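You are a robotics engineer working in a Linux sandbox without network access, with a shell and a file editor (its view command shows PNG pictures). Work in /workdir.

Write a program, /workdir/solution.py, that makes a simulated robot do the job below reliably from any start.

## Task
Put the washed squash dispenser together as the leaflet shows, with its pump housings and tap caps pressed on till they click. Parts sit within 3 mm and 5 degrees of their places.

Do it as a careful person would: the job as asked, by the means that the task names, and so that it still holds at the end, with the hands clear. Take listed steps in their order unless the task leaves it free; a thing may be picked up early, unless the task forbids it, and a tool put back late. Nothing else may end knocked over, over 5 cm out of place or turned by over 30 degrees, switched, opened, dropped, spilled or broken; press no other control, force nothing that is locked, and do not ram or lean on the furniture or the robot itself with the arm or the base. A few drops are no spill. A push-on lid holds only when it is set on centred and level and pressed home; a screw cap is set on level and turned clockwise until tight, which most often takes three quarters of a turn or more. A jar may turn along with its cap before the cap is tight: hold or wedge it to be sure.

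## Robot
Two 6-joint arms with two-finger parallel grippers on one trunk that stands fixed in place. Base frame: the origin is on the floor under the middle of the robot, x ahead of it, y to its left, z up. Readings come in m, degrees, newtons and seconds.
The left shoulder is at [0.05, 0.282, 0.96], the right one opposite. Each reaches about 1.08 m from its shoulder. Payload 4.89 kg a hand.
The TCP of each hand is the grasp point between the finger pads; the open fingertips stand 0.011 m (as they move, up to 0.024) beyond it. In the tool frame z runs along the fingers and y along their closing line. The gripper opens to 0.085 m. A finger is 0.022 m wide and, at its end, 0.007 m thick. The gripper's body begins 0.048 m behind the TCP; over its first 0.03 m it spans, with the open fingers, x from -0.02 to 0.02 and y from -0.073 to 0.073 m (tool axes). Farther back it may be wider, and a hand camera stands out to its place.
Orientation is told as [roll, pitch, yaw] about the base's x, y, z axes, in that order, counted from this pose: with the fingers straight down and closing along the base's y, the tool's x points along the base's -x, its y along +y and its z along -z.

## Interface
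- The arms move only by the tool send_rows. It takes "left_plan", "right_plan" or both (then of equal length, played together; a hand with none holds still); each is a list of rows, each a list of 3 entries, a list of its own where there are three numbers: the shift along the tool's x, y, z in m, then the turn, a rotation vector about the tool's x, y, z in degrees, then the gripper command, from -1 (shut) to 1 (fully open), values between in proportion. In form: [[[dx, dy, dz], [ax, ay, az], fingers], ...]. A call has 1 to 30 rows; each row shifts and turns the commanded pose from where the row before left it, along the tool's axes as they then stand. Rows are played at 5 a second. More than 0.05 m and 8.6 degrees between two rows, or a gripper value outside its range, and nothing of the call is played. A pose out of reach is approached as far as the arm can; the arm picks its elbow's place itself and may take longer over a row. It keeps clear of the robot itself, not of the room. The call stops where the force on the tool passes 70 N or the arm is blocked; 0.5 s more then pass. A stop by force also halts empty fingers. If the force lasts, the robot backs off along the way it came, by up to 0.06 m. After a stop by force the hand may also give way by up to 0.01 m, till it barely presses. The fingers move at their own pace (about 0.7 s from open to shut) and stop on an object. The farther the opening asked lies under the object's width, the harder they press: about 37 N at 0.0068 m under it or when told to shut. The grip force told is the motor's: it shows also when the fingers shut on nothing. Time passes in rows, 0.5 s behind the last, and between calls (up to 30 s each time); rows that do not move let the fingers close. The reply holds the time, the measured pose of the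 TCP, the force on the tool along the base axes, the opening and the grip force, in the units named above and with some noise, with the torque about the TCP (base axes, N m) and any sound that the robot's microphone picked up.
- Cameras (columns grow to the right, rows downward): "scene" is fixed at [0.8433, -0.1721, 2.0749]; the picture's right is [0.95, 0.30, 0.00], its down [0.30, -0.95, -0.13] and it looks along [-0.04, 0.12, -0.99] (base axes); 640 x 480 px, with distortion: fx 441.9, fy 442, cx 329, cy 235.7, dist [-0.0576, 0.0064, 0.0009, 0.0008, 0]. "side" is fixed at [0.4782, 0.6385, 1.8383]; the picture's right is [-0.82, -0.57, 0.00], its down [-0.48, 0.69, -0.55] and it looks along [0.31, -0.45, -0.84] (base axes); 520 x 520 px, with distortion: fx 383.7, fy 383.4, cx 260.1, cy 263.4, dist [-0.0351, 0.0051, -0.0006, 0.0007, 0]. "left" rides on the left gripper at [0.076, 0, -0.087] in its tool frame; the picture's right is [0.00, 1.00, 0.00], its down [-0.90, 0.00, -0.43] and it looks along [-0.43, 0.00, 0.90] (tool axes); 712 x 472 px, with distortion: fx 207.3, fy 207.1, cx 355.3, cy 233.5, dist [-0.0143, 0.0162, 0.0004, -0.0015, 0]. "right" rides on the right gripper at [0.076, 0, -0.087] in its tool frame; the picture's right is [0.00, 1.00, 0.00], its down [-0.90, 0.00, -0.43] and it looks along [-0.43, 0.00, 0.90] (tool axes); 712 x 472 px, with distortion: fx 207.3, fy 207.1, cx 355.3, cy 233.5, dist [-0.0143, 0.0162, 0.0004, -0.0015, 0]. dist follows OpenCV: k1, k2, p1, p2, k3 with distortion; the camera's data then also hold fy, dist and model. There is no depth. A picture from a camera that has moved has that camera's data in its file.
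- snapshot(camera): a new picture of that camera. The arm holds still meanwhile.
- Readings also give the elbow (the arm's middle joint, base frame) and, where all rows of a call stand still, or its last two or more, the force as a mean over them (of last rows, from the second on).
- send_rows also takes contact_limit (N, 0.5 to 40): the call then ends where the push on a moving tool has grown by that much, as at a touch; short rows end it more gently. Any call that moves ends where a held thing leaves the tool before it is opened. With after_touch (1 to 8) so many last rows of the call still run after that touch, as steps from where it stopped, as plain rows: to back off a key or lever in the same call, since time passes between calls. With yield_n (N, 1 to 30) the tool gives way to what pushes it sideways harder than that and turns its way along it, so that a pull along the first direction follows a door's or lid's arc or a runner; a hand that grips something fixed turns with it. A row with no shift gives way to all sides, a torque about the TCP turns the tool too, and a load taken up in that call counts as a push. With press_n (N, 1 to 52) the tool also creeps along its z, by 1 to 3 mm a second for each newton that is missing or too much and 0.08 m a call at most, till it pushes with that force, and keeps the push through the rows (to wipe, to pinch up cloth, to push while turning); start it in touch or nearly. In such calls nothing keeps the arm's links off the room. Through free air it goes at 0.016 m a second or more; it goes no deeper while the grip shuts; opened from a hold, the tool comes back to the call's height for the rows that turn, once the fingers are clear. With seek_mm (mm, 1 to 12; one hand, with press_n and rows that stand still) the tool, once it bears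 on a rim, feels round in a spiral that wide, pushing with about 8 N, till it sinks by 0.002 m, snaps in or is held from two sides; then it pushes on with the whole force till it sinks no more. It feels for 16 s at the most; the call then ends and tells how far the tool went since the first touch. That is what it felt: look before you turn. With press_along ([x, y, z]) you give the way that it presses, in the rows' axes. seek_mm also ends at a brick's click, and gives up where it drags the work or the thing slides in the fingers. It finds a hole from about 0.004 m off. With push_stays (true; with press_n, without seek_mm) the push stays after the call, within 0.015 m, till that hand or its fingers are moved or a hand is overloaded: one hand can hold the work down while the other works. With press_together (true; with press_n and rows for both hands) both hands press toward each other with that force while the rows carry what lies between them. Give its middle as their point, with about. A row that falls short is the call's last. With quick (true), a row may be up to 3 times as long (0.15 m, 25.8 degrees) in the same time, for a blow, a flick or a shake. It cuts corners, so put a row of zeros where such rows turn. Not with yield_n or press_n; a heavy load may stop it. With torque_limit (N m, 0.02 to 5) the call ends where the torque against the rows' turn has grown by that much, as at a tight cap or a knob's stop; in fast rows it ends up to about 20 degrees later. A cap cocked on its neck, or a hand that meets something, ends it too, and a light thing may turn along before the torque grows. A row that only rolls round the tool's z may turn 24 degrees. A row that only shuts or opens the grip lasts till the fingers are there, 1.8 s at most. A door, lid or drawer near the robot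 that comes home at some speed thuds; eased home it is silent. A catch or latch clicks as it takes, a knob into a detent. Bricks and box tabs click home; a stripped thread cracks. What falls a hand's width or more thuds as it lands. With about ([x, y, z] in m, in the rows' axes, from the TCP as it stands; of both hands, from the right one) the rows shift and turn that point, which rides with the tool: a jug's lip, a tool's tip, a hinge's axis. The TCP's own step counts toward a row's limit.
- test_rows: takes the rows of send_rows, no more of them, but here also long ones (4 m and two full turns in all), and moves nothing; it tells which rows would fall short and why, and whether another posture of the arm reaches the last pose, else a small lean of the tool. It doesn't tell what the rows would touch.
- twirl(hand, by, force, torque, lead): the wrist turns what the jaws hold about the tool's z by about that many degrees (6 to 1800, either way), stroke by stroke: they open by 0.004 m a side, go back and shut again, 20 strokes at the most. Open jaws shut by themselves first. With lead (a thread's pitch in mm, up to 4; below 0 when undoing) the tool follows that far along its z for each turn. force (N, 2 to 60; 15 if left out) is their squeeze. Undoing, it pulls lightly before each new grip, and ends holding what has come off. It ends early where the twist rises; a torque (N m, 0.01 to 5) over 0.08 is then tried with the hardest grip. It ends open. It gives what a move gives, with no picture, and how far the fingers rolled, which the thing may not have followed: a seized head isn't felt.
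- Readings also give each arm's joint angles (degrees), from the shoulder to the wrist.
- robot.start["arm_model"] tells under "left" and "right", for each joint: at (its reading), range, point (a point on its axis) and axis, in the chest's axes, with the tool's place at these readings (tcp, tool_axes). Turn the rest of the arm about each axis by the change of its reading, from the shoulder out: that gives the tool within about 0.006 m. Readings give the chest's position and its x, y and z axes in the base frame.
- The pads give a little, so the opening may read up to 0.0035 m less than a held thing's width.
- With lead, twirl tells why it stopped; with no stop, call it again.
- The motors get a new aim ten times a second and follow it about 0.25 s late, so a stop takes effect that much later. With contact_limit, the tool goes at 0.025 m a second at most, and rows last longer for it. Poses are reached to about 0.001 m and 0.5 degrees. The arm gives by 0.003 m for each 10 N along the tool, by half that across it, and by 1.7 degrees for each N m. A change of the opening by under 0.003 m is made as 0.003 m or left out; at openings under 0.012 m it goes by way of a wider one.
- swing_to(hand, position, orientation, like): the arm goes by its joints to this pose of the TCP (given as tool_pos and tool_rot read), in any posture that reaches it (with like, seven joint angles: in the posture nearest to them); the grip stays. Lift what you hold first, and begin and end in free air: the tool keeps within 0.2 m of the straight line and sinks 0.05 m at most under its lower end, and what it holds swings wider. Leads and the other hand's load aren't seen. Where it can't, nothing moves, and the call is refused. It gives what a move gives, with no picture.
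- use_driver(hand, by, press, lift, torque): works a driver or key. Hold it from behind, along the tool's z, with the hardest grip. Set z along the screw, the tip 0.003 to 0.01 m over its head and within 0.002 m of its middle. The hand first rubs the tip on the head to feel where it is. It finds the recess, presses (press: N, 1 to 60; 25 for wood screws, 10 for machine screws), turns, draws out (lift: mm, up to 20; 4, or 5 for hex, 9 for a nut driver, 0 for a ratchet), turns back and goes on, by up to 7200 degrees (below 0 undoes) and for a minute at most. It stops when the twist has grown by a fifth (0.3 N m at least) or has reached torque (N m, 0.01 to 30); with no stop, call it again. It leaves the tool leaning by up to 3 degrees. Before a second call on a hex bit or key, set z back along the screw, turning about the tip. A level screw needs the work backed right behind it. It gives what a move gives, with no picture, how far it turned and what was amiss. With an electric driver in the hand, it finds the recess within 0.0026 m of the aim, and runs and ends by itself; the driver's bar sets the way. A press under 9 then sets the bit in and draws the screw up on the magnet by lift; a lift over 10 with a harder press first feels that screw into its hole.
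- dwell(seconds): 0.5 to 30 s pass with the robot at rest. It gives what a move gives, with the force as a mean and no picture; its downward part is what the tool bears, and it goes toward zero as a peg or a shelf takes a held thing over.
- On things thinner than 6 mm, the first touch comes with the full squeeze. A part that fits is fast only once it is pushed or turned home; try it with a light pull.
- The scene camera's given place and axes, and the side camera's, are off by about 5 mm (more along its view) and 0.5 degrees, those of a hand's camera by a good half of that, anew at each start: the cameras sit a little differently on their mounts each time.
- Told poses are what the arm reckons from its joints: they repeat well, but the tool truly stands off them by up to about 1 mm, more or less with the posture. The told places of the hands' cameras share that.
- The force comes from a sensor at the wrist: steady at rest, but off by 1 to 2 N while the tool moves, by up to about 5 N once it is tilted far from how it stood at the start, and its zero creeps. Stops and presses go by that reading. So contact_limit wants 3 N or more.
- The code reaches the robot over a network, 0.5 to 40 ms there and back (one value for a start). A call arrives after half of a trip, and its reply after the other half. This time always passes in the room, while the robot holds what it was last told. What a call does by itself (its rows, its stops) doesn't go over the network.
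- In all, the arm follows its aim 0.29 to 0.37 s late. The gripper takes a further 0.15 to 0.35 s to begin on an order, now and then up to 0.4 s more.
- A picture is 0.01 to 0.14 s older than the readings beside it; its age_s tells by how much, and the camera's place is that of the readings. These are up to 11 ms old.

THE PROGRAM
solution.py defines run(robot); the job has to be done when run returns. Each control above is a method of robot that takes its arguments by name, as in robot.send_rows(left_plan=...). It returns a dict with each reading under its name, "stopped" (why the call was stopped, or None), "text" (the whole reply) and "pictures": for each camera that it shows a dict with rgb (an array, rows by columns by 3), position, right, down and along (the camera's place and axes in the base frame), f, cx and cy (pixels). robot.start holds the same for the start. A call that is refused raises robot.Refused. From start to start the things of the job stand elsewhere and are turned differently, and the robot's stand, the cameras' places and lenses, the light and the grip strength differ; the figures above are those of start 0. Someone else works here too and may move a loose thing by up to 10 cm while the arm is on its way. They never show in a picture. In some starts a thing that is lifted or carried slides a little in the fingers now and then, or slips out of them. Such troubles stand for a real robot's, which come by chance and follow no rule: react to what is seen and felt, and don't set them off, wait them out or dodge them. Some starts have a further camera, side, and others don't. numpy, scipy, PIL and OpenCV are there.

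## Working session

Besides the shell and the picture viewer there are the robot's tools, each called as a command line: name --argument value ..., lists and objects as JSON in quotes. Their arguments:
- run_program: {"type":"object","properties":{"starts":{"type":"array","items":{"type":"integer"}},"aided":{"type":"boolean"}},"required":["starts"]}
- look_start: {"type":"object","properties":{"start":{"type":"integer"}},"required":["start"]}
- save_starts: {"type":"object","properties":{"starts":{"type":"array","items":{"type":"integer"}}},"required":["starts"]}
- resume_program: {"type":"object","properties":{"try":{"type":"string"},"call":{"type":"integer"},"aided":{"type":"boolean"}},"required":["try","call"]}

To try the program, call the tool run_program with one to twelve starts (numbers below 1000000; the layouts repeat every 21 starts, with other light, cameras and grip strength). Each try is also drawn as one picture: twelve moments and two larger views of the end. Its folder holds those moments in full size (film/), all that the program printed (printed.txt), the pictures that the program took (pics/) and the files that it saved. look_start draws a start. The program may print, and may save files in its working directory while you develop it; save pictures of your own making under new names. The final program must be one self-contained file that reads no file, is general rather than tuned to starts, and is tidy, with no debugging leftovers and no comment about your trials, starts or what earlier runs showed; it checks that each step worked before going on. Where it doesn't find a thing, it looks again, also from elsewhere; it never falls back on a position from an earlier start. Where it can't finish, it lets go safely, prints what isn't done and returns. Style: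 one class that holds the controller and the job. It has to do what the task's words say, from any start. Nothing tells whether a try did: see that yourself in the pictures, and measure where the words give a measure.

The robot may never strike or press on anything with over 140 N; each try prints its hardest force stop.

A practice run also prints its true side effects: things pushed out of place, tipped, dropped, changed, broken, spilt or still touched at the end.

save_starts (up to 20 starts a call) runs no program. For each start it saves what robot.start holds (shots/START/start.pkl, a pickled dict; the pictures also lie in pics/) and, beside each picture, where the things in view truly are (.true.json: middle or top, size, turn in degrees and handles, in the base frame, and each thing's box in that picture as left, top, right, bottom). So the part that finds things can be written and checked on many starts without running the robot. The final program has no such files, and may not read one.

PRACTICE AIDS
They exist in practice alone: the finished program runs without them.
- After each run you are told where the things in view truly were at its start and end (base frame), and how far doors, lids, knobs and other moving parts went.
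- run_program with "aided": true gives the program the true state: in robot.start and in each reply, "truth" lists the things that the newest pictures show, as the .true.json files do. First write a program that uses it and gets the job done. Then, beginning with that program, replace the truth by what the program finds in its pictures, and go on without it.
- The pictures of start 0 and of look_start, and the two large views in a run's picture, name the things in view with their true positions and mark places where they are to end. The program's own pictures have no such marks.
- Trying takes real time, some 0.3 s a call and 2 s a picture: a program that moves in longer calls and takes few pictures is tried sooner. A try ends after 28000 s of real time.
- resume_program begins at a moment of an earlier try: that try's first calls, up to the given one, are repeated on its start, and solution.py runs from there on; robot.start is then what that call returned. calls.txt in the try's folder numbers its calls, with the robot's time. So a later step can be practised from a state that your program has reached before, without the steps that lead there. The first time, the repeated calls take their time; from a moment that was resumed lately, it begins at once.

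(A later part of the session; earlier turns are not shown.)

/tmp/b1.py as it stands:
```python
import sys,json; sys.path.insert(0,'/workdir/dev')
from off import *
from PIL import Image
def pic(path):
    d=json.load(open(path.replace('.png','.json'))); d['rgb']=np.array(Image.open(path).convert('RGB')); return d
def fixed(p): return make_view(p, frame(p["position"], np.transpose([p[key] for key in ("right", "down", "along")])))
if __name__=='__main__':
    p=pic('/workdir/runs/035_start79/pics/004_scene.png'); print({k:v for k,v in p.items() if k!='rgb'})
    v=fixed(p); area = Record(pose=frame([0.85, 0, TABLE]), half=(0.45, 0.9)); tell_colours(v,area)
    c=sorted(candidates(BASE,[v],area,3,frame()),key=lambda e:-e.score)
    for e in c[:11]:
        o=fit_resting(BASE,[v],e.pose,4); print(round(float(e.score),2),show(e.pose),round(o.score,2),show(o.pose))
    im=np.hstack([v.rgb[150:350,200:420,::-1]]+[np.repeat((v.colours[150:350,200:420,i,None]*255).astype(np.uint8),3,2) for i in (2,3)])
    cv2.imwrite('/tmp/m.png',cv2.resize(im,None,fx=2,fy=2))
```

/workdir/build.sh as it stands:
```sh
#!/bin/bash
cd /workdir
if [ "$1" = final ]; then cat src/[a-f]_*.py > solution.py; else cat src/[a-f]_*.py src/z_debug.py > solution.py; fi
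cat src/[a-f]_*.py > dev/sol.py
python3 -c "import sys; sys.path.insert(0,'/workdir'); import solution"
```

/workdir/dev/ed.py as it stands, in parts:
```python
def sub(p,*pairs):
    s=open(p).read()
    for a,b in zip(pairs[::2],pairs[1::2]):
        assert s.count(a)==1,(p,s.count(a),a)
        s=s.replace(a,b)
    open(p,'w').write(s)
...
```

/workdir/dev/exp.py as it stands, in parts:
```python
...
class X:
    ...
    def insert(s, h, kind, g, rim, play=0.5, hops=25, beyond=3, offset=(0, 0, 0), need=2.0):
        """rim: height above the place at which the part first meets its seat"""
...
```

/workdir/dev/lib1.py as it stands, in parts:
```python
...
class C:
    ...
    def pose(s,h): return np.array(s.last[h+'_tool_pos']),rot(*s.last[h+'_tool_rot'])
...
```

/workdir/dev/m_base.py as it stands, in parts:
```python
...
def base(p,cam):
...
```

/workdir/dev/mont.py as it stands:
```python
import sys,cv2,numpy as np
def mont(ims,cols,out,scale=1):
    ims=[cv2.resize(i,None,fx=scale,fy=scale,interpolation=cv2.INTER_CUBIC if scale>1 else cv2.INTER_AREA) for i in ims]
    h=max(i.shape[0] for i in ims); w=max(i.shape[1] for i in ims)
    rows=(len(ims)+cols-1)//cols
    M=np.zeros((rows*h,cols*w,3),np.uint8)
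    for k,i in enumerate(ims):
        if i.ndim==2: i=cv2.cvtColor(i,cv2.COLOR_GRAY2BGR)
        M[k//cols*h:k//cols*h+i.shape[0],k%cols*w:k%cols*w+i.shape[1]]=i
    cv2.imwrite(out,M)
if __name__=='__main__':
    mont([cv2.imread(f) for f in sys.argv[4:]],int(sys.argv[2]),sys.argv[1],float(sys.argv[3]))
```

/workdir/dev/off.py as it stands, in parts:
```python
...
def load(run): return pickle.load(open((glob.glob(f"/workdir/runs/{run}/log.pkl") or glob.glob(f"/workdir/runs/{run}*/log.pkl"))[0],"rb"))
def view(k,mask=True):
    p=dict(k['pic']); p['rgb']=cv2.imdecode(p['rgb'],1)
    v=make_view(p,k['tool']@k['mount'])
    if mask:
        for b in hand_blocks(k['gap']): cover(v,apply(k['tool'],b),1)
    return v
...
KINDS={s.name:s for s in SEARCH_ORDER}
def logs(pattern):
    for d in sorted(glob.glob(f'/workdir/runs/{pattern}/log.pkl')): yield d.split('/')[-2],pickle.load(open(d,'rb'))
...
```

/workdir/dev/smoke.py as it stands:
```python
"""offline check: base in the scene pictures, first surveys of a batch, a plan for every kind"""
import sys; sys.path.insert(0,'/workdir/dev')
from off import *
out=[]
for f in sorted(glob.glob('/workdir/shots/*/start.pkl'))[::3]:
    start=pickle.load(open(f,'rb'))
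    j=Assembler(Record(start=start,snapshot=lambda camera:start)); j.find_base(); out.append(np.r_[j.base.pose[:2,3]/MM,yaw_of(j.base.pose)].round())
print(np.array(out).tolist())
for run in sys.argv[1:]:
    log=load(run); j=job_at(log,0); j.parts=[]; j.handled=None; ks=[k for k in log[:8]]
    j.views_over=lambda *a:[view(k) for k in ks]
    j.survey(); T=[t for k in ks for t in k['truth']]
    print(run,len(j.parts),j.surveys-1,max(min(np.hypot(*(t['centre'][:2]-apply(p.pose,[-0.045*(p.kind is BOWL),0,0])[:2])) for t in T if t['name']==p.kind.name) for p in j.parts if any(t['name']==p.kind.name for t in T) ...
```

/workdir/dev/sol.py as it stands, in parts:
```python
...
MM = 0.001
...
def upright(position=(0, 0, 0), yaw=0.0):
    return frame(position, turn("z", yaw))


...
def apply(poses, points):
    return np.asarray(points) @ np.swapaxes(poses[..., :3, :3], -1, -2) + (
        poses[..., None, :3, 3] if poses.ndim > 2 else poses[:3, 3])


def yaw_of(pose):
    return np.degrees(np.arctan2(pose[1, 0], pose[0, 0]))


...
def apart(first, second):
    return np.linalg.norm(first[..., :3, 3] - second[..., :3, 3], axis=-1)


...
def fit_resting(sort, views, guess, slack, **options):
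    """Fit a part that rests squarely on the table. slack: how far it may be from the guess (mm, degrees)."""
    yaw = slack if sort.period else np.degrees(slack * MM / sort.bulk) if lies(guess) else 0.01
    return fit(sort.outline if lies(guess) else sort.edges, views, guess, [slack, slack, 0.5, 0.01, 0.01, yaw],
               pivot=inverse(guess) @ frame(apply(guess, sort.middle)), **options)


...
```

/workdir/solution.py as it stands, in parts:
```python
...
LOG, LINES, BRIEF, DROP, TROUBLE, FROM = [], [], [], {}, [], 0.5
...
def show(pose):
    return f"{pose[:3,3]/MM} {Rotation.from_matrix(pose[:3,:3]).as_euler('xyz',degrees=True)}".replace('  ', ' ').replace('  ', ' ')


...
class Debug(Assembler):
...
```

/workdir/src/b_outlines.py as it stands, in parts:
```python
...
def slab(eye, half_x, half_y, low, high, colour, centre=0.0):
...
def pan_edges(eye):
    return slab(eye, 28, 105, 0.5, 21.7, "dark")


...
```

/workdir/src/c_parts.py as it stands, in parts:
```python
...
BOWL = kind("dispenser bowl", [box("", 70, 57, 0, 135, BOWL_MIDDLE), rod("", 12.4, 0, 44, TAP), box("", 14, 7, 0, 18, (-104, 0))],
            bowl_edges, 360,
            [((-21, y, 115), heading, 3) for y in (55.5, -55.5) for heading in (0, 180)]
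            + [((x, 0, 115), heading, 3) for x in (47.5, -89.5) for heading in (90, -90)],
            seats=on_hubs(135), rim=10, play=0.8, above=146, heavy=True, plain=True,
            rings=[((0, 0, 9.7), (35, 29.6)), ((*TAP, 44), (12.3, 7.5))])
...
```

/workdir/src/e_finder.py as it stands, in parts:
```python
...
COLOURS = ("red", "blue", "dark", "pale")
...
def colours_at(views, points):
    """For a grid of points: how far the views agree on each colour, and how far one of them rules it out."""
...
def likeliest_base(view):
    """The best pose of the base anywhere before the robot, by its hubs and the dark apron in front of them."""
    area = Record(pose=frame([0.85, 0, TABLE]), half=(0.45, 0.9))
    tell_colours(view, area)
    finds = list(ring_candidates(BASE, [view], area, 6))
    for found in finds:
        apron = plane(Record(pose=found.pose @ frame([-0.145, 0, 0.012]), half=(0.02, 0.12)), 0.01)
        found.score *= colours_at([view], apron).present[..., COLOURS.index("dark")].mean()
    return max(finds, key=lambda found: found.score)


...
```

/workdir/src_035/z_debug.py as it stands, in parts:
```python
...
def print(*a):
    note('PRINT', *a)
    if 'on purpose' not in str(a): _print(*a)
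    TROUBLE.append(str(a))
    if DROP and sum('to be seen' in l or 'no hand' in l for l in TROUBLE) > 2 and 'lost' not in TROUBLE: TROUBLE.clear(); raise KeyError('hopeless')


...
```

View /tmp/m.png

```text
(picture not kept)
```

```bash
cd /workdir && cat > /tmp/p2.py <<'EOF'
import sys; sys.path.insert(0,'/workdir/dev')
from off import *
import collections
R=collections.defaultdict(list)
def hollow(eye): return pan_edges(eye)+[e for e in slab(eye,25,102,22,22,'dark') if (e[0][0]-eye)@e[2][0]>0.1*eye[2]]
for run,log in logs('0[23][025-9]*'):
    for i,k in enumerate(log[:-1]):
        if not k['tag'].endswith('look_before') and 'look_before' not in k['tag'].split('/')[-1:]: continue
        nxt=log[i+1]
        ch=[(n,p) for (n,p,s),(n2,p2,s2) in zip(k['parts'],nxt['parts']) if n==n2 and not s and 1e-7<apart(p,p2)<0.011]
        if len(ch)!=1: continue
        n,p=ch[0]; sort=KINDS[n]
        if not sort.period: continue
        t=[t for t in k['truth'] or [] if t['name']==n and np.hypot(*(t['centre'][:2]-apply(p,[-0.045*(sort is BOWL),0,0])[:2]))<0.012]
        if not t: continue
        t=t[0]; v=view(k)
        def err(f):
            e=(apply(f.pose,[-0.045*(sort is BOWL),0,0])[:2]-t['centre'][:2])/MM; y=(yaw_of(f.pose)-t['yaw']-90+90)%180-90
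            return [np.hypot(*e),abs(y),f.score]
        a=fit_resting(sort,[v],p,3,reaches=(8,5,3,2,1.5)); b=fit_resting(sort,[v],p,3,reaches=(3,2,1.5))
        many=[fit_resting(sort,[v],p@upright([x,0,0],y),3,reaches=(3,2,1.5)) for x,y in product((-.002,.002),(-1,1))]
        R[n].append((run,err(a),err(max(a,b,key=lambda f:f.score)),err(max(a,b,*many,key=lambda f:f.score))))
for n,r in R.items():
    print(n,len(r))
    for j in (1,2,3):
        e=np.array([x[j] for x in r]); print('   d',np.percentile(e[:,0],[50,90,100]),'yaw',np.percentile(e[:,1],[50,90,100]),'score',np.percentile(e[:,2]*100,[0,10,50]), (e[:,1]>0.9).sum())
EOF
time OMP_NUM_THREADS=1 python3 /tmp/p2.py
```

```text
dispenser bowl 73
   d [0.9 1.6 2.6] yaw [0.2 0.5 0.6] score [73.  82.1 88.7] 0
   d [0.9 1.6 2.6] yaw [0.2 0.5 0.6] score [73.4 82.4 88.8] 0
   d [0.9 1.6 2.6] yaw [0.2 0.5 0.6] score [73.8 82.5 88.9] 0
drip pan 36
   d [1.2 1.9 2.3] yaw [0.2 0.5 1.4] score [62.7 75.1 98.4] 1
   d [1.2 1.9 2.3] yaw [0.2 0.5 1.4] score [62.7 75.1 98.4] 1
   d [1.2 2.  2.3] yaw [0.2 0.5 1. ] score [64.8 81.7 98.9] 1
drip grid 32
   d [1.1 1.7 2.3] yaw [0.3 0.4 0.6] score [ 78.6  89.8 100. ] 0
   d [1.1 1.7 2.3] yaw [0.3 0.4 0.6] score [ 78.6  89.8 100. ] 0
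   d [1.1 1.7 2.3] yaw [0.3 0.4 0.6] score [ 79.8  89.9 100. ] 0
bowl lid 55
   d [0.8 1.3 1.8] yaw [0.3 0.5 0.6] score [ 75.9 100.  100. ] 0
   d [0.8 1.3 1.8] yaw [0.3 0.5 0.6] score [ 82.4 100.  100. ] 0
   d [0.8 1.3 1.8] yaw [0.3 0.5 0.6] score [ 82.4 100.  100. ] 0
real	0m13.806s
user	0m10.969s
sys	0m2.536s
```

```bash
cd /workdir && ./build.sh && cat >> solution.py <<'EOF'

_look = Debug.look
def blind(self, camera=None):
    view = _look(self, camera)
    if camera == "scene": view.rgb = view.rgb * 0 + 100
    return view
Debug.look = blind
def only(self): print(len(self.parts), self.surveys, show(self.base.pose), len(LOG))
Debug.assemble = only
EOF
```

```text
(no output)
```

run_program --starts '[79,77]' --aided true

```text
start 79: the program ran to its end; ended at 63 s after 23 calls; force stops 0; side effects: none; picture: runs/039_start79/film.png
truly, at the start (base frame, m): drip pan middle [0.653, -0.058, 0.751], turned -86.0 degrees; drip grid middle [0.641, 0.242, 0.755], turned -96.0 degrees; bowl seal middle [0.779, 0.433, 0.745], turned -83.0 degrees; pump bush middle [0.672, -0.3, 0.747], turned -33.0 degrees; impeller middle [0.757, -0.479, 0.746], turned -153.0 degrees; spray tube middle [0.666, -0.444, 0.777], turned -91.0 degrees; dispenser bowl middle [0.893, 0.17, 0.808], turned -95.0 degrees; tap piston middle [0.646, -0.545, 0.762], turned 46.0 degrees; bowl lid middle [0.91, 0.35, 0.755], turned 12.0 degrees; bowl seal middle [0.739, 0.321, 0.745], turned -70.0 degrees; pump bush middle [0.834, -0.333, 0.747], turned -75.0 degrees; impeller middle [0.739, -0.362, 0.746], turned 145.0 degrees; spray tube middle [0.665, -0.494, 0.777], turned -91.0 degrees; dispenser bowl middle [0.992, -0.313, 0.808], turned 64.0 degrees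; tap piston middle [0.607, -0.296, 0.762], turned -6.0 degrees; bowl lid middle [0.989, -0.535, 0.755], turned -117.0 degrees
truly, at the end (base frame, m): drip pan middle [0.653, -0.058, 0.751], turned -86.0 degrees; drip grid middle [0.641, 0.242, 0.755], turned -96.0 degrees; bowl seal middle [0.779, 0.433, 0.745], turned -83.0 degrees; pump bush middle [0.672, -0.3, 0.747], turned -33.0 degrees; impeller middle [0.757, -0.479, 0.746], turned -153.0 degrees; spray tube middle [0.666, -0.444, 0.777], turned -91.0 degrees; dispenser bowl middle [0.893, 0.17, 0.808], turned -95.0 degrees; tap piston middle [0.646, -0.545, 0.762], turned 46.0 degrees; bowl lid middle [0.91, 0.35, 0.755], turned 12.0 degrees; bowl seal middle [0.739, 0.321, 0.745], turned -70.0 degrees; pump bush middle [0.834, -0.333, 0.747], turned -75.0 degrees; impeller middle [0.739, -0.362, 0.746], turned 145.0 degrees; spray tube middle [0.665, -0.494, 0.777], turned -91.0 degrees; dispenser bowl middle [0.992, -0.313, 0.808], turned 64.0 degrees; tap piston middle [0.607, -0.296, 0.762], turned -6.0 degrees; bowl lid middle [0.989, -0.535, 0.755], turned -117.0 degrees
21 1 [899.8 -50.6 739.8] [ 0. -0. -0.] 9
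 47s

start 77: the program ran to its end; ended at 174 s after 48 calls; force stops 0; side effects: none; picture: runs/039_start77/film.png
truly, at the start (base frame, m): drip pan middle [0.569, -0.352, 0.751], turned -143.0 degrees; drip grid middle [0.765, -0.13, 0.755], turned -132.0 degrees; bowl seal middle [1.001, -0.1, 0.745], turned 95.0 degrees; pump bush middle [0.395, -0.533, 0.747], turned 175.0 degrees; impeller middle [0.321, -0.564, 0.746], turned -3.0 degrees; spray tube middle [0.292, -0.681, 0.777], turned -124.0 degrees; dispenser bowl middle [0.925, -0.39, 0.808], turned -132.0 degrees; tap piston middle [0.237, -0.651, 0.762], turned 113.0 degrees; bowl lid middle [1.058, -0.264, 0.755], turned 11.0 degrees; bowl seal middle [0.91, -0.169, 0.745], turned -165.0 degrees; pump bush middle [0.333, -0.818, 0.747], turned -9.0 degrees; impeller middle [0.355, -0.75, 0.746], turned 47.0 degrees; spray tube middle [0.265, -0.723, 0.777], turned -124.0 degrees; dispenser bowl middle [0.579, -0.688, 0.808], turned -136.0 degrees; tap piston middle [0.411, -0.572, 0.762], turned 94.0 degrees; bowl lid middle [0.464, -0.797, 0.755], turned -129.0 degrees
truly, at the end (base frame, m): drip pan middle [0.569, -0.352, 0.751], turned -143.0 degrees; drip grid middle [0.765, -0.13, 0.755], turned -132.0 degrees; bowl seal middle [1.001, -0.1, 0.745], turned 95.0 degrees; pump bush middle [0.395, -0.533, 0.747], turned 175.0 degrees; impeller middle [0.321, -0.564, 0.746], turned -3.0 degrees; spray tube middle [0.292, -0.681, 0.777], turned -124.0 degrees; dispenser bowl middle [0.925, -0.39, 0.808], turned -132.0 degrees; tap piston middle [0.237, -0.651, 0.762], turned 113.0 degrees; bowl lid middle [1.058, -0.264, 0.755], turned 11.0 degrees; bowl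 seal middle [0.91, -0.169, 0.745], turned -165.0 degrees; pump bush middle [0.333, -0.818, 0.747], turned -9.0 degrees; impeller middle [0.355, -0.75, 0.746], turned 47.0 degrees; spray tube middle [0.265, -0.723, 0.777], turned -124.0 degrees; dispenser bowl middle [0.579, -0.688, 0.808], turned -136.0 degrees; tap piston middle [0.411, -0.572, 0.762], turned 94.0 degrees; bowl lid middle [0.464, -0.797, 0.755], turned -129.0 degrees
18 3 [ 742.4 -530.1 739.8] [ -0. -0. 135.] 20
 233s
```

```bash
cd /workdir && python3 - <<'EOF'
import sys; sys.path.insert(0,'/workdir/dev')
from ed import *
sub('src/e_finder.py','''    """The best pose of the base anywhere before the robot, by its hubs and the dark apron in front of them."""''','''    """The best pose of the base anywhere before the robot, by its hubs and the dark apron on their near side."""''',
'''        found.score *= colours_at([view], apron).present[..., COLOURS.index("dark")].mean()
''','''        faces_robot = found.pose[:2, 0] @ found.pose[:2, 3] > 0
        found.score *= faces_robot * colours_at([view], apron).present[..., COLOURS.index("dark")].mean()
''')
EOF
./build.sh; cat > /tmp/b6.py <<'EOF'
import sys; sys.path.insert(0,'/tmp')
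from b1 import *
for run in ('039_start77','039_start79'):
    b=likeliest_base(view(load(run)[0])); print(b.score,show(b.pose))
EOF
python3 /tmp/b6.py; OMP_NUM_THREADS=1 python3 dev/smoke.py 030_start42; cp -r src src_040
```

```text
6.745549e-05 [930.  71. 740.] [0. 0. 0.]
0.77060634 [898.9 -49.  740. ] [ 0.  0. -1.]
[[953.0, -1.0, 1.0], [953.0, 9.0, 1.0], [902.0, -3.0, 0.0], [908.0, -3.0, 0.0], [904.0, 11.0, 0.0], [882.0, 1.0, 0.0], [900.0, -5.0, 0.0], [904.0, -43.0, 0.0], [904.0, 3.0, 0.0], [912.0, -1.0, 0.0], [893.0, -1.0, 1.0], [896.0, -11.0, 0.0], [900.0, 55.0, 0.0], [912.0, -43.0, 0.0], [902.0, 47.0, 0.0], [892.0, 55.0, 0.0], [916.0, -57.0, 0.0], [896.0, 55.0, 0.0], [899.0, -1.0, -1.0], [907.0, 1.0, -1.0]]
030_start42 21 1 1.637636511689761 [np.float64(1.8), np.float64(5.2), np.float64(3.0)]
```

```bash
cd /workdir && cat > /tmp/b6.py <<'EOF'
import sys; sys.path.insert(0,'/tmp')
from b1 import *
log=load('039_start77')
for k in log[:5]:
    b=likeliest_base(view(k)); print(k['tag'][-30:],round(b.score,2),show(b.pose))
EOF
python3 /tmp/b6.py
```

```text
/run/find_base/view_from/blind 0.0 [930.  71. 740.] [0. 0. 0.]
/run/find_base/view_from/blind 0.29 [ 741.5 -528.5  740. ] [  0.   0. -45.]
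vey/views_over/view_from/blind 0.0 [1077.6 -195.6  740. ] [ 0.  0. 28.]
vey/views_over/view_from/blind 0.05 [ 933.1 -431.3  740. ] [  0.   0. -87.]
vey/views_over/view_from/blind 0.63 [ 743.5 -528.5  740. ] [  0.   0. -45.]
```

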